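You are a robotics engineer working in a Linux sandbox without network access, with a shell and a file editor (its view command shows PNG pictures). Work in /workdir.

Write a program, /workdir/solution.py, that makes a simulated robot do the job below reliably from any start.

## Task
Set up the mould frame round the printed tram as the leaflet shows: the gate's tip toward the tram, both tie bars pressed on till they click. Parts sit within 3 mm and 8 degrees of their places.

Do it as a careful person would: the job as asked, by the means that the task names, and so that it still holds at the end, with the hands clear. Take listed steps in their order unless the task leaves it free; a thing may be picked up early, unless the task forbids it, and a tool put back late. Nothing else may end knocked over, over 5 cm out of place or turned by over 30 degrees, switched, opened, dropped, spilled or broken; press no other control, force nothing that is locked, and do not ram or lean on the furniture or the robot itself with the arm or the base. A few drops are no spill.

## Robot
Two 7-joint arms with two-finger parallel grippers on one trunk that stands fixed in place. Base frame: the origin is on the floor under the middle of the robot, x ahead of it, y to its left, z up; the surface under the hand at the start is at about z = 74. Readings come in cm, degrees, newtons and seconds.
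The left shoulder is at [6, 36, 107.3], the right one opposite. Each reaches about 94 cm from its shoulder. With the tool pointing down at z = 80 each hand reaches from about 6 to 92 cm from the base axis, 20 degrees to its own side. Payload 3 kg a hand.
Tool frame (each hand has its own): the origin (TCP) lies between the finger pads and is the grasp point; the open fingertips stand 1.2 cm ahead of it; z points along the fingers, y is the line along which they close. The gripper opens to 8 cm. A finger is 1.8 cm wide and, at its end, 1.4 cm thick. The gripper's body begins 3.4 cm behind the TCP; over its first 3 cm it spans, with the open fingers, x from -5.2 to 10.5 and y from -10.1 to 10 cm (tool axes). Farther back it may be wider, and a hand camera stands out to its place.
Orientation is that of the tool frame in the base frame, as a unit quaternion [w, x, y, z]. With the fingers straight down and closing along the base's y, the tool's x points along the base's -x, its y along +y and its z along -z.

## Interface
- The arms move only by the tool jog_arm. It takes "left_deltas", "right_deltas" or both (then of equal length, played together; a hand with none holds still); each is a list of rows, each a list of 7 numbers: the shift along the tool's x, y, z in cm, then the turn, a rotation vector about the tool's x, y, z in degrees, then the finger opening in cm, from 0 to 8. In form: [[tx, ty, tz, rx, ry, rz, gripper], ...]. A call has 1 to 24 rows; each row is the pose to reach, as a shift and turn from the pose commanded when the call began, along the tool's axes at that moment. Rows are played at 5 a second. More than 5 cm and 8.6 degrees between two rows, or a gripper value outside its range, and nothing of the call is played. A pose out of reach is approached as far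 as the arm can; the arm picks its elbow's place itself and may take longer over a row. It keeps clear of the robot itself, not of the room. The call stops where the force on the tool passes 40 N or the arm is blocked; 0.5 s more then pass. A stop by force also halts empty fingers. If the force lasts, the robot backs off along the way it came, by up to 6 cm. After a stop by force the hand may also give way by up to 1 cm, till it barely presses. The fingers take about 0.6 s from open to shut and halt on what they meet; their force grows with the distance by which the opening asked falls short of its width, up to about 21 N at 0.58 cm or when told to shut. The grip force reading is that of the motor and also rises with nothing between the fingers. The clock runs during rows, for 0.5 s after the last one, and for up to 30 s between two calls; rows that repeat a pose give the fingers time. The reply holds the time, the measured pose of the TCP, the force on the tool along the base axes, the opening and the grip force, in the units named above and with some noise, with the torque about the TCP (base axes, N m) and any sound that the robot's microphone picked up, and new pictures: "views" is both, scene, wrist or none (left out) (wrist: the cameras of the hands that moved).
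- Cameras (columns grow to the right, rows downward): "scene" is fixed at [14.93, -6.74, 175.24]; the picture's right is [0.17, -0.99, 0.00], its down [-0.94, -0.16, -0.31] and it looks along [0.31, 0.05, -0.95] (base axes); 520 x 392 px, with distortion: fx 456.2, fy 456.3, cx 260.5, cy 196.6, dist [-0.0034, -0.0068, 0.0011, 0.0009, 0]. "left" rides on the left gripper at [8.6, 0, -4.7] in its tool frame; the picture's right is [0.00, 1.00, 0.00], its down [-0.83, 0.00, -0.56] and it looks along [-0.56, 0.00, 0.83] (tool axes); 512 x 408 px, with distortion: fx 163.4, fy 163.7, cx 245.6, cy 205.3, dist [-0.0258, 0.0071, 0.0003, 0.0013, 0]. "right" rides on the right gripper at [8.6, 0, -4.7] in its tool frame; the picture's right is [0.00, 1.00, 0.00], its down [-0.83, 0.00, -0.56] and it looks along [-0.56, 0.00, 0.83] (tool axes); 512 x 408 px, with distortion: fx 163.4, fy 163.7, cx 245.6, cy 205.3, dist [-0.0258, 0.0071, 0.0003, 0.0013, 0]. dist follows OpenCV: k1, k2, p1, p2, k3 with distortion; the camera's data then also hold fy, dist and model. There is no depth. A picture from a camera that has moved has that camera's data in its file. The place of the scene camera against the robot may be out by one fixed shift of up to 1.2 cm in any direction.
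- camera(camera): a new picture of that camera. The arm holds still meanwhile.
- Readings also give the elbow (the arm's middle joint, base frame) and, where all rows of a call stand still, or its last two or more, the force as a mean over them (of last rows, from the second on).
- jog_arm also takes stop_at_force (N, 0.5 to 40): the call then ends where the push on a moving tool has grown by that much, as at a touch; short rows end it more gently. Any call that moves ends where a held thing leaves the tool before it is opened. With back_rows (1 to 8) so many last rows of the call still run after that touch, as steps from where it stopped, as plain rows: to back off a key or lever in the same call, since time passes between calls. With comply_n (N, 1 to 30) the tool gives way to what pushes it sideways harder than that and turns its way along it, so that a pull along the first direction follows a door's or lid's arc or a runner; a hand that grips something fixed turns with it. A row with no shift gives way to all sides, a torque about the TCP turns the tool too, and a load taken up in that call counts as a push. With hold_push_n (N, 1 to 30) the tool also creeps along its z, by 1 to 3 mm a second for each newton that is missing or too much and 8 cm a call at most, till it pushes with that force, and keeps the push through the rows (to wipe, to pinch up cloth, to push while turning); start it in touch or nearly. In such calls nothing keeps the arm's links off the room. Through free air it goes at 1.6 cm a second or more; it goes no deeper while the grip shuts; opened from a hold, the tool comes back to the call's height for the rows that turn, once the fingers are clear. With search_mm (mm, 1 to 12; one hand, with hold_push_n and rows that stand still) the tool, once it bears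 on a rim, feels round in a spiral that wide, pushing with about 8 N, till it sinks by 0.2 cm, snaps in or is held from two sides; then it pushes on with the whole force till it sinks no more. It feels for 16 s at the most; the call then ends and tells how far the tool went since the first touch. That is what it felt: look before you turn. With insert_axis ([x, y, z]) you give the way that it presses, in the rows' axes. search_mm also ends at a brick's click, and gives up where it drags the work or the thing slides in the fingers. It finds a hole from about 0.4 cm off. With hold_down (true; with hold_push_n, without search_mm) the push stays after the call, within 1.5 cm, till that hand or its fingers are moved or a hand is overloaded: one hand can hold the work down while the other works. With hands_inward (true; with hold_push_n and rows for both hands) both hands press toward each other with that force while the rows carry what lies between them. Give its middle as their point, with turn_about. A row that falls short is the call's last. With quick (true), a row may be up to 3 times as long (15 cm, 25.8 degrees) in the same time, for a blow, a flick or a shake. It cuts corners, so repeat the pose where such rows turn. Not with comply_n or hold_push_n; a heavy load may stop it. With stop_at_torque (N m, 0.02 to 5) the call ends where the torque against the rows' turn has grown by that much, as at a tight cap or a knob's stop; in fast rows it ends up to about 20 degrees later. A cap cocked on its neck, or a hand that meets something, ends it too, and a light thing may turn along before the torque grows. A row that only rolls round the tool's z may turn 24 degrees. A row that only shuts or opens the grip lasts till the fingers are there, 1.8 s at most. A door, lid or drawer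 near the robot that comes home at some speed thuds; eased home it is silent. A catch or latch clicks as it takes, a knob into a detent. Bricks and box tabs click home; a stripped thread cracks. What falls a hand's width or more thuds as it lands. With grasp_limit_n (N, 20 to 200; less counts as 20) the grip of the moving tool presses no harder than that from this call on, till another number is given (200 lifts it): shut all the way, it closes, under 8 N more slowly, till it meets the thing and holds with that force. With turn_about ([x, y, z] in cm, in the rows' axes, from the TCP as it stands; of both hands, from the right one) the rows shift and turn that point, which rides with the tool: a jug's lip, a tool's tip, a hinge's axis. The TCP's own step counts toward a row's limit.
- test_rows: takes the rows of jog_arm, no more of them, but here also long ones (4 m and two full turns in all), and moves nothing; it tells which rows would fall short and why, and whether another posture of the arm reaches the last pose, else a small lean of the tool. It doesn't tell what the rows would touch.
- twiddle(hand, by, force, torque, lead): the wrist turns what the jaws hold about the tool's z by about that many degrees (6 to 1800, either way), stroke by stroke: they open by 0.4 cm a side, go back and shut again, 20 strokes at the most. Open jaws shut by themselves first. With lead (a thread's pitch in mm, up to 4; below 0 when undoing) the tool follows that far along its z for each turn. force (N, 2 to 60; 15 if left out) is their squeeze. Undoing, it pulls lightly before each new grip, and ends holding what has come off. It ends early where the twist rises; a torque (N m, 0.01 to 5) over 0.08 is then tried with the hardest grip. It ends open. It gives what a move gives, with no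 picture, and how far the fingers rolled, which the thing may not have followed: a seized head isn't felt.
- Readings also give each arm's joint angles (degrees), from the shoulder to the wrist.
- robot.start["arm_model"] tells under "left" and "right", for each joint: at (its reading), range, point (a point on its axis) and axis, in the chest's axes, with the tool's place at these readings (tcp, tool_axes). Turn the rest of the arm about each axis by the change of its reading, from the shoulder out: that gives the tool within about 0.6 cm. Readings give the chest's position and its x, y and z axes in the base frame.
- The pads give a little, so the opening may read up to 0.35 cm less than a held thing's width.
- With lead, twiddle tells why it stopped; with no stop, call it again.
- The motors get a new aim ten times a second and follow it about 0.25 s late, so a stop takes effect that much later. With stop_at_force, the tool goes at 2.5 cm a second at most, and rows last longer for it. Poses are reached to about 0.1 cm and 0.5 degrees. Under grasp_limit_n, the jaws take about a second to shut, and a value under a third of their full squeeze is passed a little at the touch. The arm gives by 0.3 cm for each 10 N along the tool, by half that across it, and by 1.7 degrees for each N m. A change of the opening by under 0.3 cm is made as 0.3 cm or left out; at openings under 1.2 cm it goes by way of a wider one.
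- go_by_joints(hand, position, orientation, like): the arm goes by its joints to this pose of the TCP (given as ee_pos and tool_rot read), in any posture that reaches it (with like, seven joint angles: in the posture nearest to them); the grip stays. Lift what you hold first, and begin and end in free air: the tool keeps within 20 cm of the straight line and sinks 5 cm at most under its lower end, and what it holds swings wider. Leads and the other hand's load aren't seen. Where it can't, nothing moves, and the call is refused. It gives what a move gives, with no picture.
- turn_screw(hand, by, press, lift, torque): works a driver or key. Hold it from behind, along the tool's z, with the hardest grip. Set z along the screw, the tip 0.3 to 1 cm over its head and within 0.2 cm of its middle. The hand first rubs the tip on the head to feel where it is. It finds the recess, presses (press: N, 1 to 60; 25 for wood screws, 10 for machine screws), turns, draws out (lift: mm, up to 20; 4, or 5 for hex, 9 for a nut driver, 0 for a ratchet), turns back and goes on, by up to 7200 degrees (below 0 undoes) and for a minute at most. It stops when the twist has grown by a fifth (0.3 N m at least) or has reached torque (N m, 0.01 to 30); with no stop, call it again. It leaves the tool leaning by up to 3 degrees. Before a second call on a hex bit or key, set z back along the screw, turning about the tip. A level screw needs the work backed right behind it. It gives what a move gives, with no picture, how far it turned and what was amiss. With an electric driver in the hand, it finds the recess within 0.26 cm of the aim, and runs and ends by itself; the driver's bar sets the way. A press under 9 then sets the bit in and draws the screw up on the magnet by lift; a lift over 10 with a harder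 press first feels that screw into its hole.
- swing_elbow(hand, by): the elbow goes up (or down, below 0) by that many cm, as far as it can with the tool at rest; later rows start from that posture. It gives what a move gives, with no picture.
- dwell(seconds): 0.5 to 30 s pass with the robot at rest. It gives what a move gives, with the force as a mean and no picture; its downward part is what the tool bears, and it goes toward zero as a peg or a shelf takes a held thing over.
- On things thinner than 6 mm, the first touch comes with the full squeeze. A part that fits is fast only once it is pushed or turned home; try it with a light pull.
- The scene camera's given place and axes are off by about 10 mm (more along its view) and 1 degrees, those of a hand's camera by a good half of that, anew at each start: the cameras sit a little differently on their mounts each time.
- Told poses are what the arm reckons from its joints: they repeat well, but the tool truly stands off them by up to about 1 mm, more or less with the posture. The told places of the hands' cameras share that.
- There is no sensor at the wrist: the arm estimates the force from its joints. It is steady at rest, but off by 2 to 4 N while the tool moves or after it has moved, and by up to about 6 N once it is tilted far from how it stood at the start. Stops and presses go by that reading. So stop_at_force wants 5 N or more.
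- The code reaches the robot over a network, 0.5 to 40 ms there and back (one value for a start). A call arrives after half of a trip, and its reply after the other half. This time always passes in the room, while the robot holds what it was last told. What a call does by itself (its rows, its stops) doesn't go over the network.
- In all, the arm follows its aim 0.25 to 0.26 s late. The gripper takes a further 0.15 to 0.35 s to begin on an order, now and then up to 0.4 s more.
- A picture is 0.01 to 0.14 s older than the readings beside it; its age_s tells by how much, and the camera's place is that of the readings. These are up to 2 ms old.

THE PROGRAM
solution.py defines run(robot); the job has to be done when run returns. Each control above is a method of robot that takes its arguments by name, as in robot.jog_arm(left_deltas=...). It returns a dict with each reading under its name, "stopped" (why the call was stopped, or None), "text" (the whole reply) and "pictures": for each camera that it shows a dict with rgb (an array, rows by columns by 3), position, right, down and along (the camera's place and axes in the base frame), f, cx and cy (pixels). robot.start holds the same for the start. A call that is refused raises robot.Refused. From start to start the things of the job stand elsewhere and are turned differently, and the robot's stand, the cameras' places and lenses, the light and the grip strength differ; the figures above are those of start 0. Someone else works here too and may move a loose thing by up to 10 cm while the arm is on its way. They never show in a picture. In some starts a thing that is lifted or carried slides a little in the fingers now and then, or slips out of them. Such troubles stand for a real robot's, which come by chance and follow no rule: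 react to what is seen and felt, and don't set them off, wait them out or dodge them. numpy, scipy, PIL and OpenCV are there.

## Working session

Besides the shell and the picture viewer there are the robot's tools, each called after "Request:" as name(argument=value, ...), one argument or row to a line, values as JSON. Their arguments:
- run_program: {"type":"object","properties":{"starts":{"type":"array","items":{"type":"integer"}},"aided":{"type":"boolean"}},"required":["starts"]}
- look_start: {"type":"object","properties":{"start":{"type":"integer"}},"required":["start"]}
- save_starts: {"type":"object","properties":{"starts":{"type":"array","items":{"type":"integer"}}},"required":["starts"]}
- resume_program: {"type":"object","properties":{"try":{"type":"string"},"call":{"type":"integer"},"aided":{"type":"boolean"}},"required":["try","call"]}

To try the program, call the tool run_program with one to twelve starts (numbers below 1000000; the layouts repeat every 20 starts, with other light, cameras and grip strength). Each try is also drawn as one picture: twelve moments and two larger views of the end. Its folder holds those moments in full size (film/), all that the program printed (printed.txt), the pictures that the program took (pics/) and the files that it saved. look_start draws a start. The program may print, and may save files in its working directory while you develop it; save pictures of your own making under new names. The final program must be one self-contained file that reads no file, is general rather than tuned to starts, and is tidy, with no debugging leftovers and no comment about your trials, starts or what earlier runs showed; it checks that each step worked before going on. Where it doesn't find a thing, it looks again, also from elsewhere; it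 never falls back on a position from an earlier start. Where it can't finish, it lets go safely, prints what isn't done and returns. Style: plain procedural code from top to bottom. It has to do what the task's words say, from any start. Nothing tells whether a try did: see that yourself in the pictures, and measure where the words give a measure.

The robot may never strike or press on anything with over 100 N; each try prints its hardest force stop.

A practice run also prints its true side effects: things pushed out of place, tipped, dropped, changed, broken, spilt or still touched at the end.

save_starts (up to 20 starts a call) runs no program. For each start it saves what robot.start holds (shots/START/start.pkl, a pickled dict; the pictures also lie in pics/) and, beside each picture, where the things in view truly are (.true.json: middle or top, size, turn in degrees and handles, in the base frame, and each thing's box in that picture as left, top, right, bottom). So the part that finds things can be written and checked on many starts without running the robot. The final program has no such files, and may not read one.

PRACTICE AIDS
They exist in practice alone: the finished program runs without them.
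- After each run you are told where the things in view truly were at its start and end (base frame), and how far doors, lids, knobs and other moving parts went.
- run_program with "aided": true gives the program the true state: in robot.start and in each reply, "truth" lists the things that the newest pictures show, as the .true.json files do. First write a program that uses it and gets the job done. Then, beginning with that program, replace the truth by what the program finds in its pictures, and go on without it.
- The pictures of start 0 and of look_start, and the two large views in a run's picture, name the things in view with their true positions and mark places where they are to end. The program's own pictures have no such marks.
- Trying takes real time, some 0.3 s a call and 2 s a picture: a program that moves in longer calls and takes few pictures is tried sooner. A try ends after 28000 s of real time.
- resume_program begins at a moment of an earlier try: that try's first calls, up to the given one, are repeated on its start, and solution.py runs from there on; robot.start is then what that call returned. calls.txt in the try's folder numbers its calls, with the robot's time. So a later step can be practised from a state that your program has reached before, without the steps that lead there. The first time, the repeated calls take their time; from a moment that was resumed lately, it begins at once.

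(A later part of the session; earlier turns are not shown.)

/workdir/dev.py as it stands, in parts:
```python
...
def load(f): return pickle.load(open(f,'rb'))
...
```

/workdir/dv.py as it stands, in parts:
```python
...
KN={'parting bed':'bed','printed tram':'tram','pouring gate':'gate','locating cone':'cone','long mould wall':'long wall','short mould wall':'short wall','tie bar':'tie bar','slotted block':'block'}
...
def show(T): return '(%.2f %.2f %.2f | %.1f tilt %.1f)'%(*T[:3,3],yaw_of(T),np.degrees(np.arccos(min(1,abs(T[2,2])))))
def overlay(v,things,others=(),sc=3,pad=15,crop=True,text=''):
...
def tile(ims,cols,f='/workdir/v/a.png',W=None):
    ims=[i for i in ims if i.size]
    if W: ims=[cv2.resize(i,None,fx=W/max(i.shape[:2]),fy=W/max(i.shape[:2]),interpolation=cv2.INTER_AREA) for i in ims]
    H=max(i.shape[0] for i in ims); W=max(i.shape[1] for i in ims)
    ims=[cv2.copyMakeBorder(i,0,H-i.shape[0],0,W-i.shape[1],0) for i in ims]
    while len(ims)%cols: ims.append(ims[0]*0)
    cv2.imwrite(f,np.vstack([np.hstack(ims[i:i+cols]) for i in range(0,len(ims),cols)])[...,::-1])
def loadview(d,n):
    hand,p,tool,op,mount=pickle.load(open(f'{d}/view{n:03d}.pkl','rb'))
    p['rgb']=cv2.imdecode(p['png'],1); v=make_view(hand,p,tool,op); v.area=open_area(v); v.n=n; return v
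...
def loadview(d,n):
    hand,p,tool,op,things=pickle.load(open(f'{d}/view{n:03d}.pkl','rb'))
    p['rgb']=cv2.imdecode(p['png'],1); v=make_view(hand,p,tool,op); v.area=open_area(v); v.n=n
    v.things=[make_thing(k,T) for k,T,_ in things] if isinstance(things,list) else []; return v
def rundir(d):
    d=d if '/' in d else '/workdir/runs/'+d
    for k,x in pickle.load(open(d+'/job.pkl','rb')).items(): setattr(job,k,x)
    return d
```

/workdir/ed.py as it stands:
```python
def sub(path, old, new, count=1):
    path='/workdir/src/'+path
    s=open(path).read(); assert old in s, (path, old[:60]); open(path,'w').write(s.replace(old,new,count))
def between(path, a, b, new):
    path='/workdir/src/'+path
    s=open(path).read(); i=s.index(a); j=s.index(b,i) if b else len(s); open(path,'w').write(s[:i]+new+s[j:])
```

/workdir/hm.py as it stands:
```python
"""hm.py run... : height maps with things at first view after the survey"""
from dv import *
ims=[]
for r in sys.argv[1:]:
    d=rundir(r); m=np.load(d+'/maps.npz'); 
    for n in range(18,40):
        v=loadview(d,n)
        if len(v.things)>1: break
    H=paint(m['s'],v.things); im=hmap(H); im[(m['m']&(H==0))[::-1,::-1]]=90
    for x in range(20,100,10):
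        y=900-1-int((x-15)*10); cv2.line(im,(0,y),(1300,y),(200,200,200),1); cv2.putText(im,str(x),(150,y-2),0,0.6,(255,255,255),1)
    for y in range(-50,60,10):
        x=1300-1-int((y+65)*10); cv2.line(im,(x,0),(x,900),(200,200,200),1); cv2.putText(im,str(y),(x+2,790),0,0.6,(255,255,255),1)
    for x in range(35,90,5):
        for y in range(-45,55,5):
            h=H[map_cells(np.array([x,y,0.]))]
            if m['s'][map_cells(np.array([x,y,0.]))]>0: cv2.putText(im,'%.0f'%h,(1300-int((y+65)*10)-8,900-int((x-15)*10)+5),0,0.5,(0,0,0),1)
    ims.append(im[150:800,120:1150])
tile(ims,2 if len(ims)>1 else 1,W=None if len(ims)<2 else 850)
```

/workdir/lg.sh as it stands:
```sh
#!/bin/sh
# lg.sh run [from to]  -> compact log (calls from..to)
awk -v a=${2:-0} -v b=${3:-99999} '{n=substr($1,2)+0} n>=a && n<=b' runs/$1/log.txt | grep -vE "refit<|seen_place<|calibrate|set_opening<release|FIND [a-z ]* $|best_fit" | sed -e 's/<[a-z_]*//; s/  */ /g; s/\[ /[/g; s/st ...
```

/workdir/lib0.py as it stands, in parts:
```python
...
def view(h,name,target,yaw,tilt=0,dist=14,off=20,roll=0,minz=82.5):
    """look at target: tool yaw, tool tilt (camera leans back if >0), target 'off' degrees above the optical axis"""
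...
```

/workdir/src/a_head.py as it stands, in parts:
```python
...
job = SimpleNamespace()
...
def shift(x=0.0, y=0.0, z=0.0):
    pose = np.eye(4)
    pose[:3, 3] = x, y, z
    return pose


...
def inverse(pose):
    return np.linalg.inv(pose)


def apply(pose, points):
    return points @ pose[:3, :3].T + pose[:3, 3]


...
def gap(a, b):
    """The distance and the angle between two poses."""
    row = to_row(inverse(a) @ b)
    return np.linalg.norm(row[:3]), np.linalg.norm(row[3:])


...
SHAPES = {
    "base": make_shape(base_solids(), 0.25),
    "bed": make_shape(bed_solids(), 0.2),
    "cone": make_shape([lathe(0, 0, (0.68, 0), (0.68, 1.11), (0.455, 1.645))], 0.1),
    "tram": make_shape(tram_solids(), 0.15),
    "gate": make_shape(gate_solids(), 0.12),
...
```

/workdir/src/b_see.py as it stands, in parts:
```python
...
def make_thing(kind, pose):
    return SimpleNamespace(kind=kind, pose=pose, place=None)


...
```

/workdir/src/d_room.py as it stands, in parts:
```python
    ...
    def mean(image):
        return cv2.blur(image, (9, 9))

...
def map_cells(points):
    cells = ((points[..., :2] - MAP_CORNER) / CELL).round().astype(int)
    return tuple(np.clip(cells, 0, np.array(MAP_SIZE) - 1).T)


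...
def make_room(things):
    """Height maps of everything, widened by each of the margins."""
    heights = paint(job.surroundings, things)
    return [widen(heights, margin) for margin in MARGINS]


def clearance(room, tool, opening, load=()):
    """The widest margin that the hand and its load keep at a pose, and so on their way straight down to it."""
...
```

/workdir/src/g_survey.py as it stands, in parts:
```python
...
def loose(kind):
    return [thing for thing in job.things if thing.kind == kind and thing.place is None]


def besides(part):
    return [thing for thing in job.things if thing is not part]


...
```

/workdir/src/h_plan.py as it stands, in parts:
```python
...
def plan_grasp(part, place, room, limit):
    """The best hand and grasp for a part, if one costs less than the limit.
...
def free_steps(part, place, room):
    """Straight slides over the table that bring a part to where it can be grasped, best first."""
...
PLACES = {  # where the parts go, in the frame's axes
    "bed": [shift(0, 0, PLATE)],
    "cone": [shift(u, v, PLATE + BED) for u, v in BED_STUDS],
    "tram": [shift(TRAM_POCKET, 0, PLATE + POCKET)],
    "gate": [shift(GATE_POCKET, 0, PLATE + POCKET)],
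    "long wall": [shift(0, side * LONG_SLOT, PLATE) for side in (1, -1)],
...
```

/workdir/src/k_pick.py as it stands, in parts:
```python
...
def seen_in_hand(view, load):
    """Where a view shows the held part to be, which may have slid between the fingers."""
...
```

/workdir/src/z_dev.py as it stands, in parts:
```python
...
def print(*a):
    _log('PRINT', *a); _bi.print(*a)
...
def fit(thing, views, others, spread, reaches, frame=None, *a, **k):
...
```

```bash
cd /workdir && W=220 ./lg.sh 013_start30 292 390 | grep -vE "REFIT|IN_PLACE|find_"; python hm.py 013_start25 013_start23
```

```text
#292 in_place fit124 short wall v78 (52.87 2.25 75.22|0.1 t0.1) d [-0. -0.01 -0. -0.1 0.01 -0.08] s1.00
#292 fill CHOOSE tie bar (58.81 21.79 74.06|68.6 t0.4) left cost 1.3 grip (-1.00 0.00 1.35|180.0 t0.0) open 3.2 2s
#296 come_down FIND tie bar (58.92 21.78 74.00|68.9 t0.1)0.71 
#298 creep jog l saf8 (58.58 20.78 75.36|-111.4 t0.0) miss [0.02 -0.04 -0.03] F [0.6 -0.1 -0.2] w3.25 
#300 set_opening jog l (58.59 20.79 75.37|-111.3 t0.2) miss [0.03 -0.03 -0.02] F [0.8 0.1 -0.3] w1.73 
#306 line_up HAND fit129 tie bar v81 H0 0.74 [-0.01 -0.01 -0.04] H1 0.77 [-0.2 0.53 9.68] 
#308 line_up HAND fit131 tie bar v82 H0 0.72 [-0. 0.02 -0.17] H1 0.73 [-0.1 0.46 10.2 ] 
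#310 creep jog l saf8 (53.93 -12.24 82.37|-0.5 t0.4) miss [0. -0.07 0.62] F [-0.5 0.6 0.5] w1.73 TOUCH 
#311 seat jog l hold_p=25 (53.93 -12.25 82.35|-0.2 t0.4) miss [0. -0.01 -0.02] F [-9.1 8.5 24.3] w1.73 
#312 seat jog l hold_p=30 (53.92 -12.25 82.34|-0.2 t0.5) miss [-0.01 -0.01 -0.03] F [-11. 10.2 30.3] w1.73 
#313 creep jog l saf8 (53.92 -12.25 82.34|-0.1 t0.3) miss [-0.01 -0.08 -0.73] F [-5.4 4.3 16.4] w1.73 
#318 line_up HAND fit133 tie bar v83 H0 0.72 [0. -0.01 -0.02] H1 0.76 [-0.16 0.51 9.87] 
#320 line_up HAND fit135 tie bar v84 H0 0.76 [0.04 0.03 -0.2 ] H1 0.77 [-0.03 0.08 -0.71] 
#322 creep jog l saf8 (53.94 -12.17 82.38|-0.2 t0.6) miss [-0. 0.01 0.66] F [-0.7 -1.4 -0.5] w1.73 TOUCH 
#323 seat jog l hold_p=25 (53.90 -12.23 82.32|-0.2 t0.5) miss [-0.04 -0.06 -0.06] F [-11. 6.2 23.8] w1.73 
#324 seat jog l hold_p=30 (53.89 -12.23 82.31|-0.1 t0.6) miss [-0.05 -0.06 -0.07] F [-13.2 8.1 29.9] w1.73 
#325 creep jog l saf8 (53.89 -12.23 82.31|-0.1 t0.6) miss [-0.05 -0.05 -0.73] F [-8.5 3.3 15.9] w1.73 
#330 line_up HAND fit137 tie bar v85 H0 0.72 [-0.02 0. 0.09] H1 0.77 [-0.23 0.53 9.07] 
#332 line_up HAND fit139 tie bar v86 H0 0.75 [0.02 0.02 -0.04] H1 0.75 [-0.08 0.09 -0.68] 
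#334 creep jog l saf8 (53.92 -12.24 82.33|-0.2 t0.8) miss [0.01 -0.07 0.59] F [0.5 -0.1 -0.5] w1.73 TOUCH 
#335 seat jog l hold_p=25 (53.92 -12.24 82.32|-0.1 t0.9) miss [0. 0. -0.01] F [-7.6 7.1 23.7] w1.73 
#336 seat jog l hold_p=30 (53.91 -12.23 82.31|-0.1 t0.9) miss [-0.01 0.01 -0.02] F [-9.3 8.4 28.4] w1.73 
#337 creep jog l saf8 (53.91 -12.23 82.31|-0.1 t0.9) miss [-0. -0.06 -0.75] F [-4.3 2. 14. ] w1.73 
#337 fill PRINT tie bar: it does not go in
#337 set_down OPEN_SPOT (63.00 11.00 74.00|-90.0 t0.0) 
#342 creep jog l saf6 (63.03 11.91 75.43|89.5 t0.2) miss [0.03 -0.09 0.38] F [0.8 0.8 -0.2] w1.71 TOUCH 
#351 fill CHOOSE tie bar (63.13 10.90 74.01|89.0 t0.1) right cost 0.3 grip (0.00 0.00 1.35|180.0 t0.0) open 3.2 2s
#355 come_down FIND tie bar (63.06 10.91 74.03|88.9 t0.1)0.63 
#357 creep jog r saf8 (63.15 10.89 75.38|-91.1 t0.1) miss [0.09 -0.02 0.01] F [-1.5 1.8 1.6] w3.18 
#359 set_opening jog r (63.15 10.88 75.38|-91.1 t0.1) miss [0.09 -0.03 0.01] F [-1.6 1.9 1.7] w1.71 
#364 line_up HAND fit145 tie bar v92 H0 0.77 [-0.02 0.05 -0.17] H1 0.93 [-0.12 0.09 -0.77] SLID [-0.12 0.09 -0.77]
#366 line_up HAND fit147 tie bar v93 H0 0.90 [0.03 0.03 0.02] H1 0.93 [0.06 -0.03 0.17] 
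#368 creep jog r saf8 (52.80 -12.19 81.89|-179.9 t0.7) miss [0.1 0.02 0.09] F [-0.5 -1.1 4.2] w1.71 
#369 seat jog r hold_p=25 (52.81 -12.19 81.78|-179.9 t0.3) miss [0.11 0.02 -0.02] F [-7.6 -2.6 24.4] w1.73 ['heard: snap']
#373 in_place fit150 tie bar v94 (52.83 -12.17 80.37|0.3 t0.2) d [-0. 0. -0.06 -0.18 -0.06 0.07] s0.88
#373 fill CHOOSE tie bar NONE (45.70 2.83 74.03|91.8 t0.2) 2s
#373 fill CHOOSE tie bar (45.70 2.83 74.03|91.8 t0.2) right cost 3.3 PUSH (45.73 -3.26 75.64|-178.2 t15.0) to (45.71 -0.66 75.64|-178.2 t15.0) 9s
#376 come_down FIND tie bar (45.77 2.92 73.90|91.8 t0.3)0.89 
#378 creep jog r saf8 (45.79 -3.17 75.57|-177.9 t15.0) miss [0.01 0.01 0.03] F [-0.5 0.5 2. ] w0.00 
#379 creep jog r saf12 (45.75 -0.57 75.51|-177.9 t15.0) miss [-0. 0.01 -0.03] F [-0.2 -0.4 1.9] w0.00 
#380 creep jog r saf8 (45.75 -1.02 75.52|-177.9 t15.0) miss [-0.01 0.06 -0.02] F [-1.9 -0.1 1.4] w0.00 
#388 fill CHOOSE tie bar (45.66 4.76 74.04|91.9 t0.3) left cost 1.5 grip (2.00 -0.00 1.35|-0.0 t0.0) open 3.2 
```

View /workdir/v/a.png

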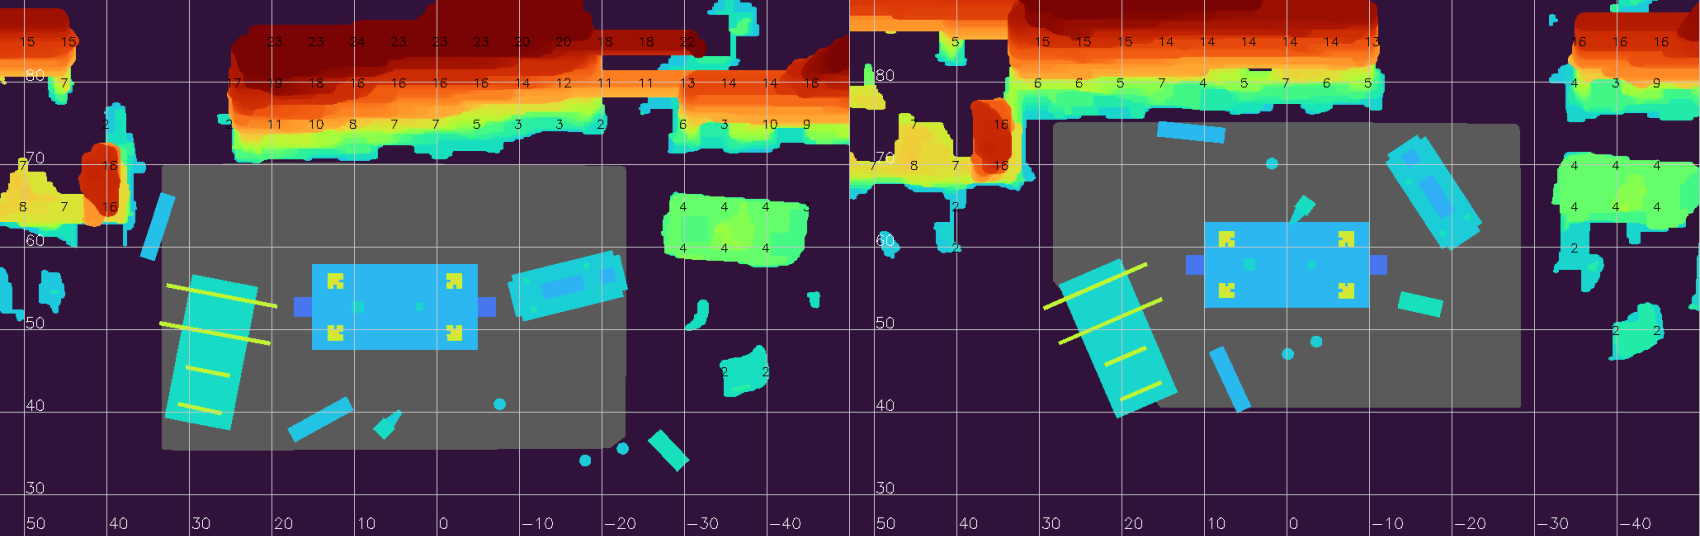

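```bash
cd /workdir && cat > t10.py <<'E'
"""in-hand estimates against truth"""
from dv import *
for r in sys.argv[1:]:
    d=rundir(r); F,TR=pickle.load(open(d+'/fits.pkl','rb'))
    for i,f in enumerate(F):
        if len(f)!=5: continue
        k,T0,T,vs,oth=f; v=loadview(d,vs[-1]); mid=(SHAPES[k].low+SHAPES[k].high)/2
        for t in TR.get(v.n,[]):
            if isinstance(t,dict) and KN.get(t.get('name'))==k and np.linalg.norm(np.array(t['centre'])-apply(T0,mid))<1.5:
                tr=apply(inverse(v.tool),np.array(t['centre'])); e0=apply(inverse(v.tool)@T0,mid)-tr; e1=apply(inverse(v.tool)@T,mid)-tr
                if max(abs(e0).max(),abs(e1).max())>0.16: print(r[-2:],i,k,v.hand[0],'v%d'%v.n,'before',e0,'after',e1,'h %.2f'%np.ptp(t['foot_top_z']),t.get('tilt',''),t.get('size'))
                last=t
print(last)
E
python t10.py 013_start23 013_start25 013_start30
```

```text
23 24 cone r v36 before [-0.06  0.    0.03] after [ 0.19  0.01 -0.2 ] h 1.70 0 [1.4, 1.4, 1.7]
23 33 cone r v42 before [ 0.05 -0.05 -0.  ] after [ 0.26 -0.04 -0.23] h 1.80 0 [1.4, 1.4, 1.7]
23 81 tram r v63 before [ 0.05 -0.03 -0.23] after [-0.01 -0.01 -0.13] h 2.20 0 [5.2, 2.0, 2.2]
23 121 long wall l v83 before [ 0.03 -0.01 -0.71] after [ 0.15  0.03 -0.41] h 5.10 0 [13.6, 0.4, 5.1]
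23 123 long wall l v84 before [ 0.08  0.07 -0.48] after [ 0.11  0.05 -0.48] h 5.20 1 [13.6, 0.4, 5.1]
23 125 long wall l v85 before [ 0.18  0.02 -0.51] after [ 0.17  0.03 -0.51] h 5.20 0 [13.6, 0.4, 5.1]
23 127 long wall l v86 before [ 0.17  0.02 -0.42] after [ 0.2   0.02 -0.42] h 5.20 0 [13.6, 0.4, 5.1]
23 129 long wall l v87 before [ 0.18  0.03 -0.44] after [ 0.17  0.03 -0.44] h 5.10 1 [13.6, 0.4, 5.1]
23 131 long wall l v88 before [ 0.18  0.02 -0.43] after [ 0.28  0.03 -0.41] h 5.10 1 [13.6, 0.4, 5.1]
25 18 cone r v31 before [ 0.05 -0.05  0.09] after [-0.24 -0.07  0.28] h 1.70 0 [1.4, 1.4, 1.7]
25 21 cone r v32 before [-0.2  -0.04  0.26] after [ 0.05 -0.03  0.09] h 1.80 3 [1.4, 1.4, 1.7]
25 34 cone r v37 before [-0.16 -0.13  0.14] after [-0.21 -0.12  0.14] h 1.70 0 [1.4, 1.4, 1.7]
25 73 gate l v52 before [-0.02  0.01  0.08] after [-0.05 -0.02  0.22] h 1.90 0 [3.8, 1.8, 1.9]
25 132 long wall l v97 before [ 0.16 -0.05 -0.15] after [ 0.2  -0.03 -0.15] h 5.20 0 [13.6, 0.4, 5.1]
25 142 long wall l v102 before [ 0.14 -0.09 -0.16] after [ 0.18 -0.11 -0.16] h 5.20 0 [13.6, 0.4, 5.1]
25 150 short wall l v106 before [ 0.17  0.03 -0.14] after [ 0.16  0.07 -0.14] h 5.20 0 [5.4, 0.4, 5.1]
25 152 short wall l v107 before [ 0.17  0.07 -0.16] after [ 0.18  0.05 -0.16] h 5.20 0 [5.4, 0.4, 5.1]
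25 160 short wall l v111 before [ 0.15  0.01 -0.11] after [ 0.18  0.   -0.11] h 5.10 0 [5.4, 0.4, 5.1]
30 63 tram r v51 before [-0.    0.01 -0.4 ] after [-0.11  0.05 -0.07] h 2.30 1 [5.2, 2.0, 2.2]
30 79 gate r v57 before [-0.1  -0.02 -0.01] after [-0.16 -0.02 -0.01] h 2.00 1 [3.8, 1.8, 1.9]
30 147 tie bar r v93 before [-0.19  0.04  0.08] after [-0.16  0.07  0.08] h 1.40 1 [1.8, 8.1, 1.3]
30 159 tie bar l v101 before [-0.12  0.04 -0.01] after [-0.29  0.02 -0.02] h 1.30 0 [1.8, 8.1, 1.3]
30 161 tie bar l v102 before [-0.24 -0.04 -0.02] after [-0.25 -0.07 -0.02] h 1.30 0 [1.8, 8.1, 1.3]
{'name': 'tie bar', 'centre': [52.7, 2.3, 82.3], 'size': [1.8, 8.1, 1.3], 'yaw': 90.0, 'tilt': 0, 'foot_top_z': [81.7, 83.0]}
```

```bash
cd /workdir && cat > t11.py <<'E'
from dv import *
d=rundir('013_start30'); F,TR=pickle.load(open(d+'/fits.pkl','rb'))
for n in (79,80,81,82,83,86,87,90):
    v=loadview(d,n); print(n,show(v.tool),[(t['centre'],t['size'],t['yaw'],t['tilt']) for t in TR.get(n,[]) if t['name']=='tie bar'])
E
python t11.py; python sh.py 013_start30 3 560 129 131 145 147 63 79
```

```text
79 (58.43 20.90 82.39 | -111.3 tilt 0.0) [([58.8, 21.8, 74.6], [1.8, 8.1, 1.3], -21.0, 0), ([45.7, 2.8, 74.6], [1.8, 8.1, 1.3], 2.0, 0)]
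80 (58.58 20.78 75.36 | -111.4 tilt 0.0) [([58.8, 21.8, 74.6], [1.8, 8.1, 1.3], -21.0, 0), ([45.7, 2.8, 74.6], [1.8, 8.1, 1.3], 2.0, 0)]
81 (53.99 -12.22 86.76 | 0.3 tilt 0.1) [([52.9, -12.2, 86.1], [1.8, 8.1, 1.3], 90.0, 0), ([45.7, 2.8, 74.6], [1.8, 8.1, 1.3], 2.0, 0)]
82 (53.98 -12.19 83.06 | -0.2 tilt 0.6) [([52.9, -12.2, 82.3], [1.8, 8.1, 1.3], 90.0, 1), ([45.7, 2.8, 74.6], [1.8, 8.1, 1.3], 2.0, 0)]
83 (53.96 -12.25 86.75 | -0.2 tilt 0.7) [([52.9, -12.3, 86.1], [1.8, 8.1, 1.3], 90.0, 0), ([45.7, 2.8, 74.6], [1.8, 8.1, 1.3], 2.0, 0)]
86 (53.92 -12.19 83.01 | -0.2 tilt 1.0) [([52.9, -12.2, 82.3], [1.8, 8.1, 1.3], 90.0, 1), ([45.7, 2.8, 74.6], [1.8, 8.1, 1.3], 2.0, 0)]
87 (58.99 2.95 99.99 | -179.7 tilt 0.4) [([63.1, 10.9, 74.6], [1.8, 8.1, 1.3], 179.0, 0), ([45.7, 2.8, 74.6], [1.8, 8.1, 1.3], 2.0, 0)]
90 (63.25 10.79 82.40 | -91.1 tilt 0.1) [([63.1, 10.9, 74.6], [1.8, 8.1, 1.3], 179.0, 0), ([45.7, 2.8, 74.6], [1.8, 8.1, 1.3], 2.0, 0)]
129 tie bar true centre in tool [-1.09 -0.03  0.66] believed [-1.05  0.    0.7 ] [85.4, 86.7] 90.0 [1.8, 8.1, 1.3]
131 tie bar true centre in tool [-1.09  0.01  0.75] believed [-1.07 -0.01  0.69] [81.7, 83.0] 90.0 [1.8, 8.1, 1.3]
145 tie bar true centre in tool [-0.02 -0.05  0.7 ] believed [-0.04 -0.    0.7 ] [85.4, 86.7] 90.0 [1.8, 8.1, 1.3]
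147 tie bar true centre in tool [ 0.03 -0.01  0.71] believed [-0.16  0.03  0.79] [81.7, 83.1] 90.0 [1.8, 8.1, 1.3]
63 tram true centre in tool [-0.01 -0.01  1.25] believed [-0.01 -0.    0.85] [80.9, 83.2] -90.0 [5.2, 2.0, 2.2]
79 gate true centre in tool [-0.96  0.02  0.97] believed [-1.06  0.    0.96] [77.3, 79.3] -90.0 [3.8, 1.8, 1.9]
```

View /workdir/v/a.png

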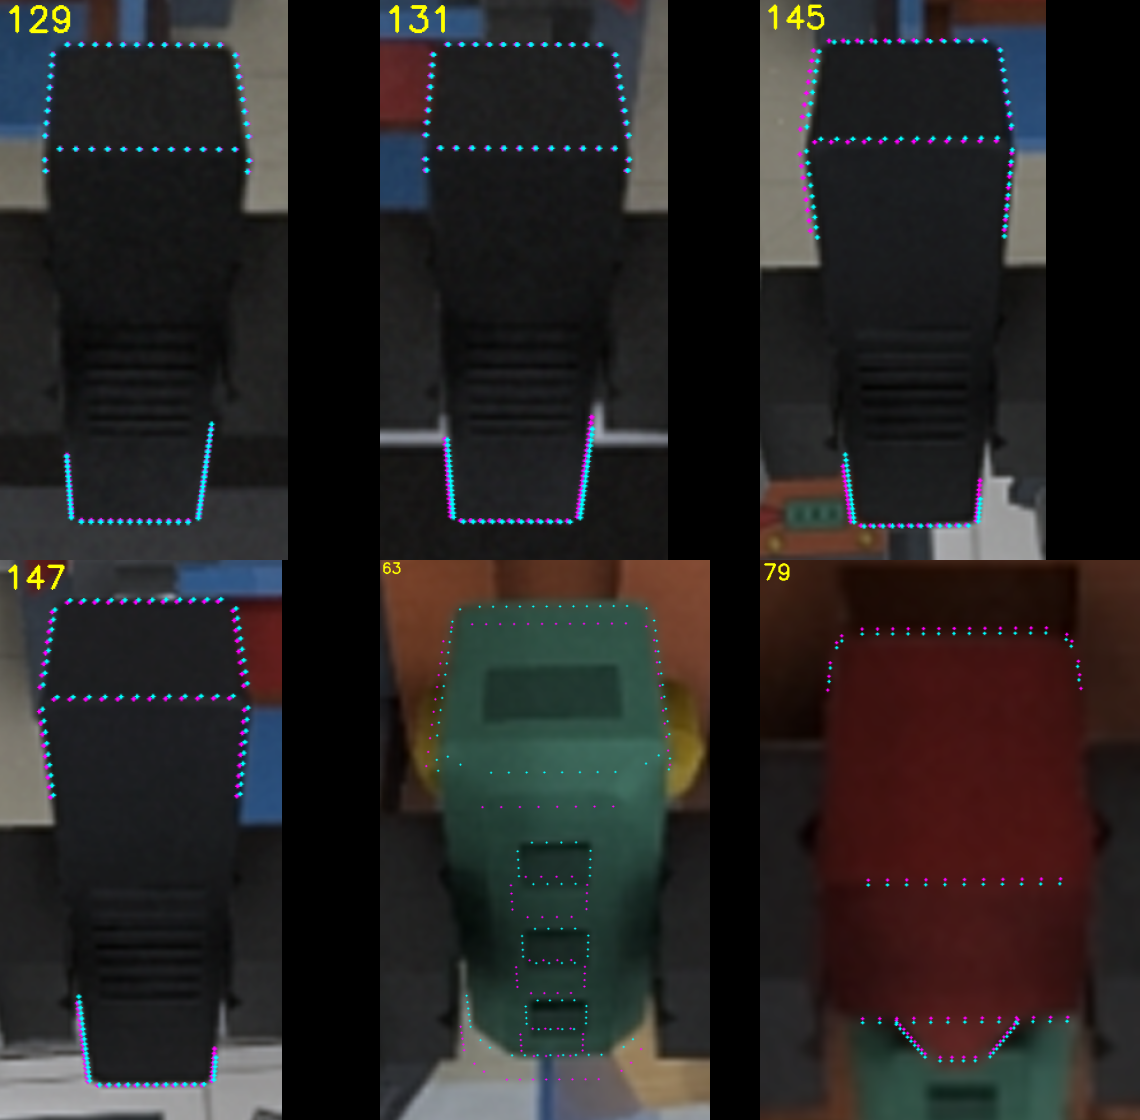

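```bash
cd /workdir && for r in runs/01[23]_start*; do grep -B1 -E "hold_p=25" $r/log.txt | grep -E "creep|search" | sed -e 's/  */ /g' | cut -c1-150; done; grep -h "HAND.*cone" runs/013_start{23,25,30}/log.txt | cut -d' ' -f3- | cut -c1-130; python sh.py 013_start25 4 400 18 21 26 29 34 37 73 87
```

```text
#426 creep<seat jog r stop_a=8 (57.83 -7.25 81.80|-179.9 t0.4) miss [0.04 0.01 0.15] F [0.4 2.2 2. ] w1.74 TOUCH 
#416 creep<seat jog l stop_a=8 (52.73 -2.18 81.90|179.9 t0.6) miss [ 0.03 -0.03 0.18] F [-0.6 -0.1 1.9] w1.73 TOUCH 
#310 creep<seat jog l stop_a=8 (53.93 -12.24 82.37|-0.5 t0.4) miss [ 0. -0.07 0.62] F [-0.5 0.6 0.5] w1.73 TOUCH 
#322 creep<seat jog l stop_a=8 (53.94 -12.17 82.38|-0.2 t0.6) miss [-0. 0.01 0.66] F [-0.7 -1.4 -0.5] w1.73 TOUCH 
#334 creep<seat jog l stop_a=8 (53.92 -12.24 82.33|-0.2 t0.8) miss [ 0.01 -0.07 0.59] F [ 0.5 -0.1 -0.5] w1.73 TOUCH 
#368 creep<seat jog r stop_a=8 (52.80 -12.19 81.89|-179.9 t0.7) miss [0.1 0.02 0.09] F [-0.5 -1.1 4.2] w1.71 
#404 creep<seat jog l stop_a=8 (50.84 2.25 81.85|179.7 t0.3) miss [ 0.11 -0.01 0.11] F [-0.7 0.3 0.9] w1.74 TOUCH 
HAND fit24 cone v36 H0 0.64 [-0.03  0.02  0.  ] H1 0.83 [ 0.28 -0.23 -2.51] SLID [ 0.28 -0.23 -2.51]
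HAND fit33 cone v42 H0 0.71 [-0.06  0.02  0.  ] H1 0.85 [ 0.24 -0.23 -3.54] SLID [ 0.24 -0.23 -3.54]
HAND fit42 cone v48 H0 0.78 [-0.09  0.02 -0.  ] H1 0.83 [-0.37  0.19  0.66] 
HAND fit45 cone v49 H0 0.84 [-0.03  0.   -0.  ] H1 0.91 [ 0.08 -0.08 -1.42] 
HAND fit55 cone v53 H0 0.93 [-0.04  0.04 -0.  ] H1 0.93 [-0.15  0.07  1.15] 
HAND fit58 cone v54 H0 0.80 [-0.01  0.01 -0.  ] H1 0.85 [-0.2   0.12  1.62] 
HAND fit68 cone v58 H0 0.81 [ 0.02  0.03 -0.  ] H1 0.79 [-0.27  0.2   3.25] 
HAND fit71 cone v59 H0 0.68 [0.   0.01 0.  ] H1 0.80 [-0.09  0.08 -0.68] SLID [-0.09  0.08 -0.68]
HAND fit18 cone v31 H0 0.39 [ 0.04 -0.02 -0.  ] H1 0.84 [-0.32  0.19  3.25] SLID [-0.32  0.19  3.25]
HAND fit21 cone v32 H0 0.65 [ 0.01  0.01 -0.  ] H1 0.90 [ 0.3  -0.15 -3.87] SLID [ 0.3  -0.15 -3.87]
HAND fit31 cone v36 H0 0.84 [-0.03 -0.04  0.  ] H1 0.73 [-0.18  0.07  1.23] 
HAND fit34 cone v37 H0 0.78 [-0.05  0.   -0.  ] H1 0.81 [-0.03 -0.02  0.68] 
HAND fit44 cone v41 H0 0.68 [-0.07 -0.   -0.  ] H1 0.66 [ 0.05 -0.08  0.46] 
HAND fit47 cone v42 H0 0.70 [-0.01 -0.    0.  ] H1 0.72 [ 0.09 -0.07 -1.78] 
HAND fit24 cone v36 H0 0.80 [-0.01  0.01 -0.  ] H1 0.87 [-0.24  0.11  0.45] 
HAND fit27 cone v37 H0 0.83 [-0.03  0.02 -0.  ] H1 0.86 [-0.13  0.05  1.02] 
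HAND fit37 cone v41 H0 0.89 [ 0.06 -0.   -0.  ] H1 0.90 [-0.01  0.06 -0.96] 
HAND fit40 cone v42 H0 0.83 [-0.03  0.01 -0.  ] H1 0.85 [-0.16  0.07  1.37] 
HAND fit50 cone v46 H0 0.87 [-0.04  0.01 -0.  ] H1 0.87 [-0.14  0.05  0.85] 
HAND fit53 cone v47 H0 0.79 [ 0.    0.02 -0.  ] H1 0.83 [-0.3   0.16  1.08] 
18 cone true centre in tool [-0.04  0.05  0.4 ] believed [ 0.01 -0.    0.49] [81.8, 83.5] -104.0 [1.4, 1.4, 1.7]
21 cone true centre in tool [-0.08  0.02  0.42] believed [-0.28 -0.02  0.68] [78.1, 79.9] -104.0 [1.4, 1.4, 1.7]
29 cone true centre in tool [0.   0.06 0.49] believed [-0.01 -0.    0.5 ] [74.0, 75.7] -78.0 [1.4, 1.4, 1.7]
34 cone true centre in tool [0.07 0.09 0.43] believed [-0.09 -0.04  0.57] [78.1, 79.8] -110.0 [1.4, 1.4, 1.7]
34 cone true centre in tool [2.4  2.56 1.74] believed [-0.09 -0.04  0.57] [76.8, 78.5] -104.0 [1.4, 1.4, 1.7]
73 gate true centre in tool [ 1.1  -0.11  0.87] believed [ 1.08 -0.1   0.95] [77.4, 79.3] -89.0 [3.8, 1.8, 1.9]
87 gate true centre in tool [-1.09  0.03  0.91] believed [-1.    0.    0.85] [81.4, 83.3] -90.0 [3.8, 1.8, 1.9]
```

View /workdir/v/a.png

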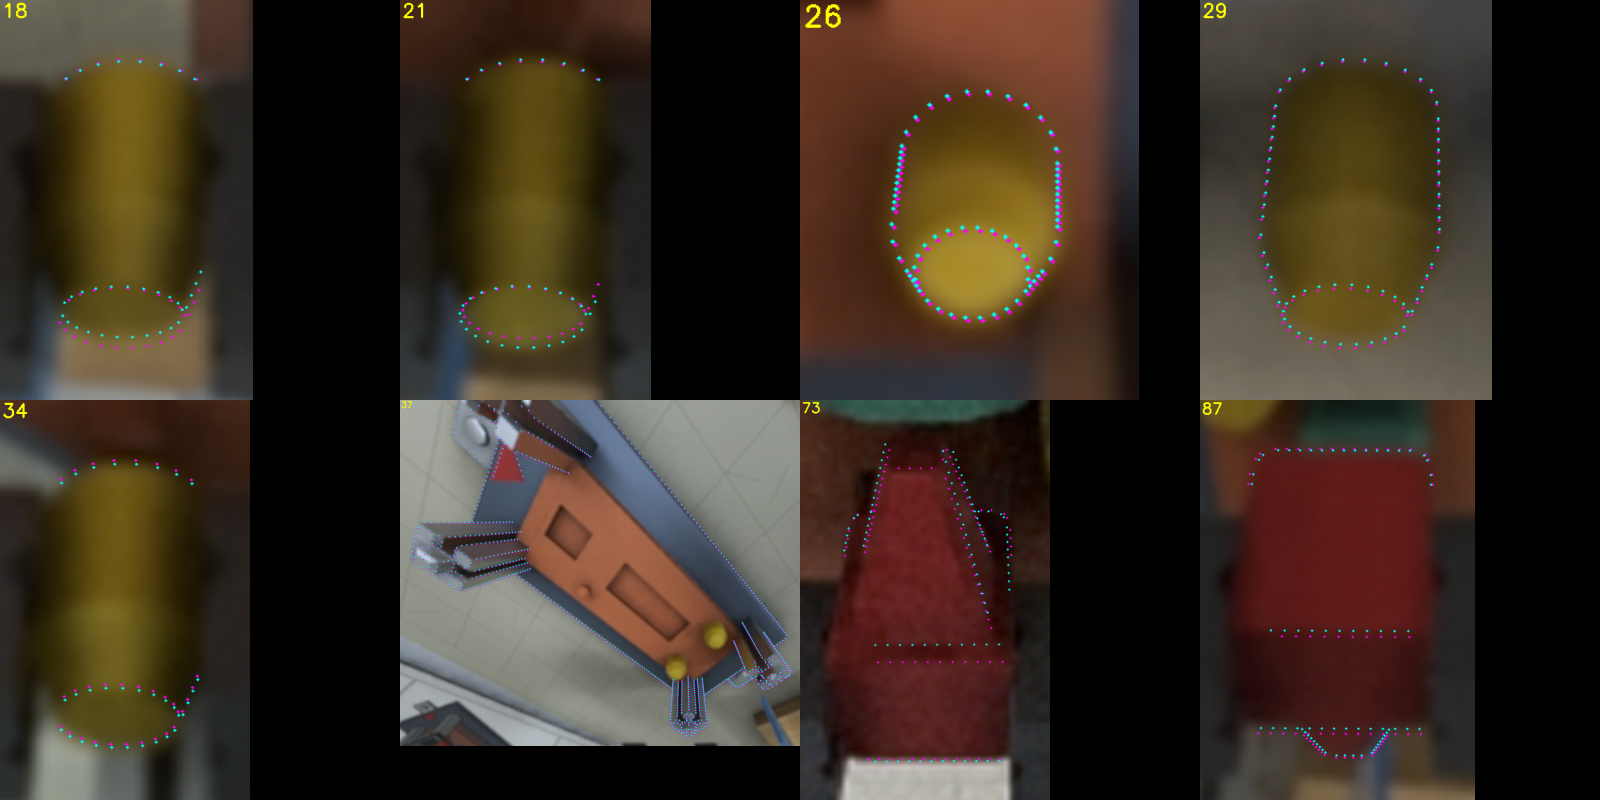

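```bash
cd /workdir && python - <<'E'
from ed import *
between('k_pick.py','def seen_in_hand','def line_up','''def seen_in_hand(view, load):
    """Where a view shows the held part to be, which may have slid down between the fingers."""
    kind, pose = load.part.kind, view.tool @ load.in_hand
    best, merit = fit(make_thing(kind, pose), [view], job.things, (0.03, 0.05, 0.01, 0.2, 0.3, 0.4), (3, 2, 1.5), view.tool)
    merit += 0.05
    for drop in (0.25, 0.55, 0.85):
        trial = make_thing(kind, shift(z=-drop) @ pose)
        slid, support = fit(trial, [view], job.things, (0.005, 0.05, 0.3, 0.2, 0.1, 0.4), (5, 3, 2, 1.5), view.tool)
        if support > merit and pose[2, 3] - slid[2, 3] > 0.1:
            best, merit = slid, support
    return best


''')
E
cat > t10.py <<'E'
"""in-hand estimates against truth, rerun"""
from dv import *
import collections
E=collections.defaultdict(list)
for r in sys.argv[1:]:
    d=rundir(r); F,TR=pickle.load(open(d+'/fits.pkl','rb')); prev=None; pn=-9
    for i,f in enumerate(F):
        if len(f)!=5: continue
        k,T0,T,vs,oth=f; v=loadview(d,vs[-1]); mid=(SHAPES[k].low+SHAPES[k].high)/2
        job.things=[make_thing(*o) for o in oth]
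        if v.n==pn+1: T0=v.tool@prev
        T=seen_in_hand(v,SimpleNamespace(part=make_thing(k,T0),in_hand=inverse(v.tool)@T0)); prev=inverse(v.tool)@T; pn=v.n
        for t in TR.get(v.n,[]):
            if isinstance(t,dict) and KN.get(t.get('name'))==k and np.linalg.norm(np.array(t['centre'])-apply(T0,mid))<1.5:
                tr=apply(inverse(v.tool),np.array(t['centre'])); e0=apply(inverse(v.tool)@T0,mid)-tr; e1=apply(inverse(v.tool)@T,mid)-tr
                E[k].append(np.r_[e0,e1])
                if max(abs(e0).max(),abs(e1).max())>0.16 or abs(e1-e0)[2]>0.05: print(r[-2:],i,k,v.hand[0],'v%d'%v.n,'before',e0,'after',e1)
for k in E: print(k,len(E[k]),np.mean(E[k],0),np.std(E[k],0))
E
python t10.py 013_start23 013_start25 013_start30
python - <<'E'
import json,glob
for s in (3,5,12):
    out={}
    for f in glob.glob(f'/workdir/shots/{s}/pics/*.true.json'):
        for t in json.load(open(f))['things']: out[(t['name'],tuple(t['centre']))]=t
    print(s,[ (t['name'],t['centre'],t['size'],t['yaw'],t['tilt']) for t in out.values() if not any(w in t['name'] for w in ('wall','cone','tram','gate','bed'))])
E
```

```text
23 81 tram r v63 before [ 0.05 -0.03 -0.23] after [ 0.04 -0.   -0.06]
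23 121 long wall l v83 before [ 0.03 -0.01 -0.71] after [0.02 0.07 0.01]
23 123 long wall l v84 before [-0.04  0.11 -0.06] after [-0.05  0.13  0.18]
23 127 long wall l v86 before [0.02 0.09 0.24] after [0.03 0.1  0.24]
23 129 long wall l v87 before [0.01 0.11 0.22] after [0.   0.11 0.22]
23 131 long wall l v88 before [0.01 0.1  0.23] after [0.01 0.11 0.23]
25 34 cone r v37 before [-0.14 -0.13  0.14] after [-0.16 -0.12  0.13]
25 142 long wall l v102 before [ 0.14 -0.09 -0.16] after [ 0.13 -0.11 -0.16]
25 150 short wall l v106 before [ 0.17  0.03 -0.14] after [ 0.17  0.07 -0.14]
25 152 short wall l v107 before [ 0.18  0.07 -0.16] after [ 0.18  0.05 -0.16]
30 63 tram r v51 before [-0.    0.01 -0.4 ] after [-0.    0.07 -0.11]
bed 6 [ 0.03 -0.01  0.02  0.03 -0.    0.01] [0.04 0.02 0.03 0.05 0.02 0.03]
cone 20 [-0.01 -0.03  0.06 -0.02 -0.02  0.05] [0.06 0.04 0.04 0.06 0.04 0.04]
tram 6 [ 0.04 -0.01 -0.12  0.05 -0.   -0.04] [0.02 0.04 0.15 0.03 0.04 0.06]
gate 11 [-0.01 -0.01  0.   -0.02 -0.01  0.  ] [0.06 0.05 0.05 0.06 0.04 0.05]
long wall 18 [ 0.01  0.05 -0.05  0.01  0.06 -0.  ] [0.06 0.06 0.2  0.06 0.07 0.13]
short wall 12 [ 0.04  0.01 -0.08  0.04  0.02 -0.08] [0.09 0.06 0.04 0.09 0.06 0.04]
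tie bar 14 [-0.01 -0.   -0.01 -0.01  0.01 -0.02] [0.05 0.05 0.04 0.06 0.06 0.04]
3 [('tie bar', [73.7, 11.6, 74.6], [1.8, 8.1, 1.3], 175.0, 0), ('tie bar', [43.9, 6.9, 74.6], [1.8, 8.1, 1.3], -65.0, 0), ('green plug', [60.2, 40.7, 74.7], [1.4, 1.4, 4.8], -90.0, 90), ('slotted block', [48.9, 20.4, 74.9], [8.0, 17.6, 1.8], -67.0, 0), ('dust filter', [56.8, -35.5, 75.0], [3.4, 3.4, 2.0], 90.0, 0), ('green plug', [60.2, 47.3, 74.7], [1.4, 1.4, 4.8], -90.0, 90)]
5 [('tie bar', [39.2, 14.1, 74.6], [1.8, 8.1, 1.3], 29.0, 0), ('tie bar', [62.5, 33.8, 74.6], [1.8, 8.1, 1.3], -109.0, 0), ('slotted block', [47.3, 27.3, 74.9], [8.0, 17.6, 1.8], -101.0, 0), ('green plug', [55.2, 45.7, 74.7], [1.4, 1.4, 4.8], -90.0, 90), ('filter housing', [61.8, -36.5, 76.0], [14.0, 5.6, 4.0], -95.0, 0), ('dust filter', [51.8, -30.5, 75.0], [3.4, 3.4, 2.0], 90.0, 0)]Traceback (most recent call last):
  File "<stdin>", line 6, in <module>
KeyError: 'size'
```

```bash
cd /workdir && cat > t12.py <<'E'
"""planner on a run's last state"""
from dv import *
def state(r,n=-1):
    d=rundir(r); m=np.load(d+'/maps.npz'); job.surroundings,job.mat=m['s'],m['m']; job.blocked=[]
    job.robot=SimpleNamespace(start=pickle.load(open('shots/%d/start.pkl'%(int(r.split('start')[1])%20),'rb')))
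    fs=sorted(glob.glob(d+'/view*.pkl'))
    job.things=[]
    for k,T,pl in pickle.load(open(fs[n],'rb'))[4]: t=make_thing(k,T); t.place=pl; job.things.append(t)
def desc(p,room):
    if not p: return 'NONE'
    if hasattr(p,'grip'): return '%s cost %.1f grip %s skew %.0f open %.1f margin %.1f %s'%(p.hand,p.cost,show(p.grip),gap(p.grip,p.hold)[1],p.opening,clearance(room,p.part.pose@p.grip,p.opening),'RELAY' if p.goal is None else '')
    return '%s cost %.1f PUSH %s to %s margin %.1f'%(p.hand,p.cost,show(p.start),show(p.end),clearance(room,p.start,0))
if __name__=='__main__':
  for r in sys.argv[1:]:
    state(r)
    for part in loose('tie bar'):
        room=make_room(besides(part)); place=PLACES['tie bar'][1]; t=time.time()
        print(r,show(part.pose),desc(plan_grasp(part,place,room,25),room),'%.0fs'%(time.time()-t))
        print('  steps',[(round(c,1),s[:2]) for c,s in free_steps(part,place,room)][:6])
        x,y=part.pose[:2,3]
        for dy in (-4,0,4): print('  ',[round(float(job.surroundings[map_cells(np.array([x+dx,y+dy,0]))]),1) for dx in np.arange(0,14,1)])
E
python t12.py 013_start23 013_start25 012_start12; ls runs/013_start23/film | head -20
```

```text
013_start23 (73.92 11.62 73.90 | 84.0 tilt 1.9) NONE 1s
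  steps [(np.float64(2.3), array([-5.,  0.])), (np.float64(2.3), array([-4.83,  1.29])), (np.float64(2.5), array([-7.,  0.])), (np.float64(2.5), array([-6.76,  1.81])), (np.float64(2.5), array([-6.06,  3.5 ])), (np.float64(2.8), array([-4.95,  4.95]))]
   [0.0, 0.0, 0.0, 2.5, 2.5, 2.5, 5.6, 5.6, 9.8, 10.5, 13.2, 13.8, 16.9, 18.0]
   [0.0, 0.0, 0.0, 3.1, 3.1, 3.1, 3.8, 9.3, 9.8, 10.6, 13.2, 13.8, 16.5, 18.0]
   [0.0, 0.0, 0.0, 1.8, 3.8, 4.0, 4.4, 9.3, 10.1, 12.8, 12.9, 13.8, 16.5, 18.7]
013_start25 (62.44 33.90 74.02 | 162.0 tilt 0.9) NONE 1s
  steps [(np.float64(2.2), array([-6.76,  1.81])), (np.float64(2.3), array([-7.,  0.])), (np.float64(2.3), array([-1.81, -6.76])), (np.float64(2.6), array([ 2.46, -9.18])), (np.float64(2.6), array([-0. , -9.5])), (np.float64(2.7), array([-5.,  0.]))]
   [0.0, 0.0, 0.0, 0.0, 0.0, 0.0, 0.0, 0.0, 0.0, 0.0, 0.0, 0.0, 0.0, 0.0]
   [0.0, 0.0, 0.0, 0.0, 0.0, 0.0, 0.0, 0.0, 0.0, 0.0, 0.0, 0.0, 0.0, 0.0]
   [1.5, 7.5, 7.5, 7.5, 7.5, 7.5, 7.5, 7.1, 3.4, 3.3, 2.8, 2.2, 2.2, 2.2]
012_start12 (61.35 26.01 73.89 | 5.0 tilt 0.2) left cost 0.8 grip (0.00 0.00 1.60 | 180.0 tilt 0.0) skew 0 open 3.2 margin 0.8  0s
  steps [(np.float64(1.3), array([-2.,  0.])), (np.float64(1.3), array([-1.93, -0.52])), (np.float64(1.3), array([-1.73, -1.  ])), (np.float64(1.3), array([-1.41, -1.41])), (np.float64(1.3), array([ 0.52, -1.93])), (np.float64(1.3), array([-1.  , -1.73]))]
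   [0.0, 0.0, 0.0, 0.0, 0.0, 0.0, 2.1, 3.9, 5.1, 6.4, 9.9, 11.1, 12.9, 13.4]
   [0.0, 0.0, 0.0, 0.0, 0.0, 0.0, 2.2, 3.5, 5.5, 7.8, 10.1, 11.0, 13.2, 14.2]
   [0.0, 0.0, 0.0, 0.0, 0.0, 0.0, 0.0, 0.0, 0.0, 0.0, 0.0, 0.0, 0.0, 0.0]
00_0s.png
01_23s.png
02_65s.png
03_110s.png
04_146s.png
05_183s.png
06_254s.png
07_315s.png
08_394s.png
09_492s.png
10_703s.png
11_817s.png
```

```bash
cd /workdir && cat > t13.py <<'E'
from t12 import *
ims=[]
for r in ('013_start25','013_start23'):
    state(r); d=rundir(r); n=len(glob.glob(d+'/view*.pkl'))
    for k in (n-3,n-2):
        v=loadview(d,k); ims.append(overlay(v,loose('tie bar'),sc=2,crop=False)[:560,100:900])
tile(ims,2)
E
python t13.py
```

```text
(no output)
```

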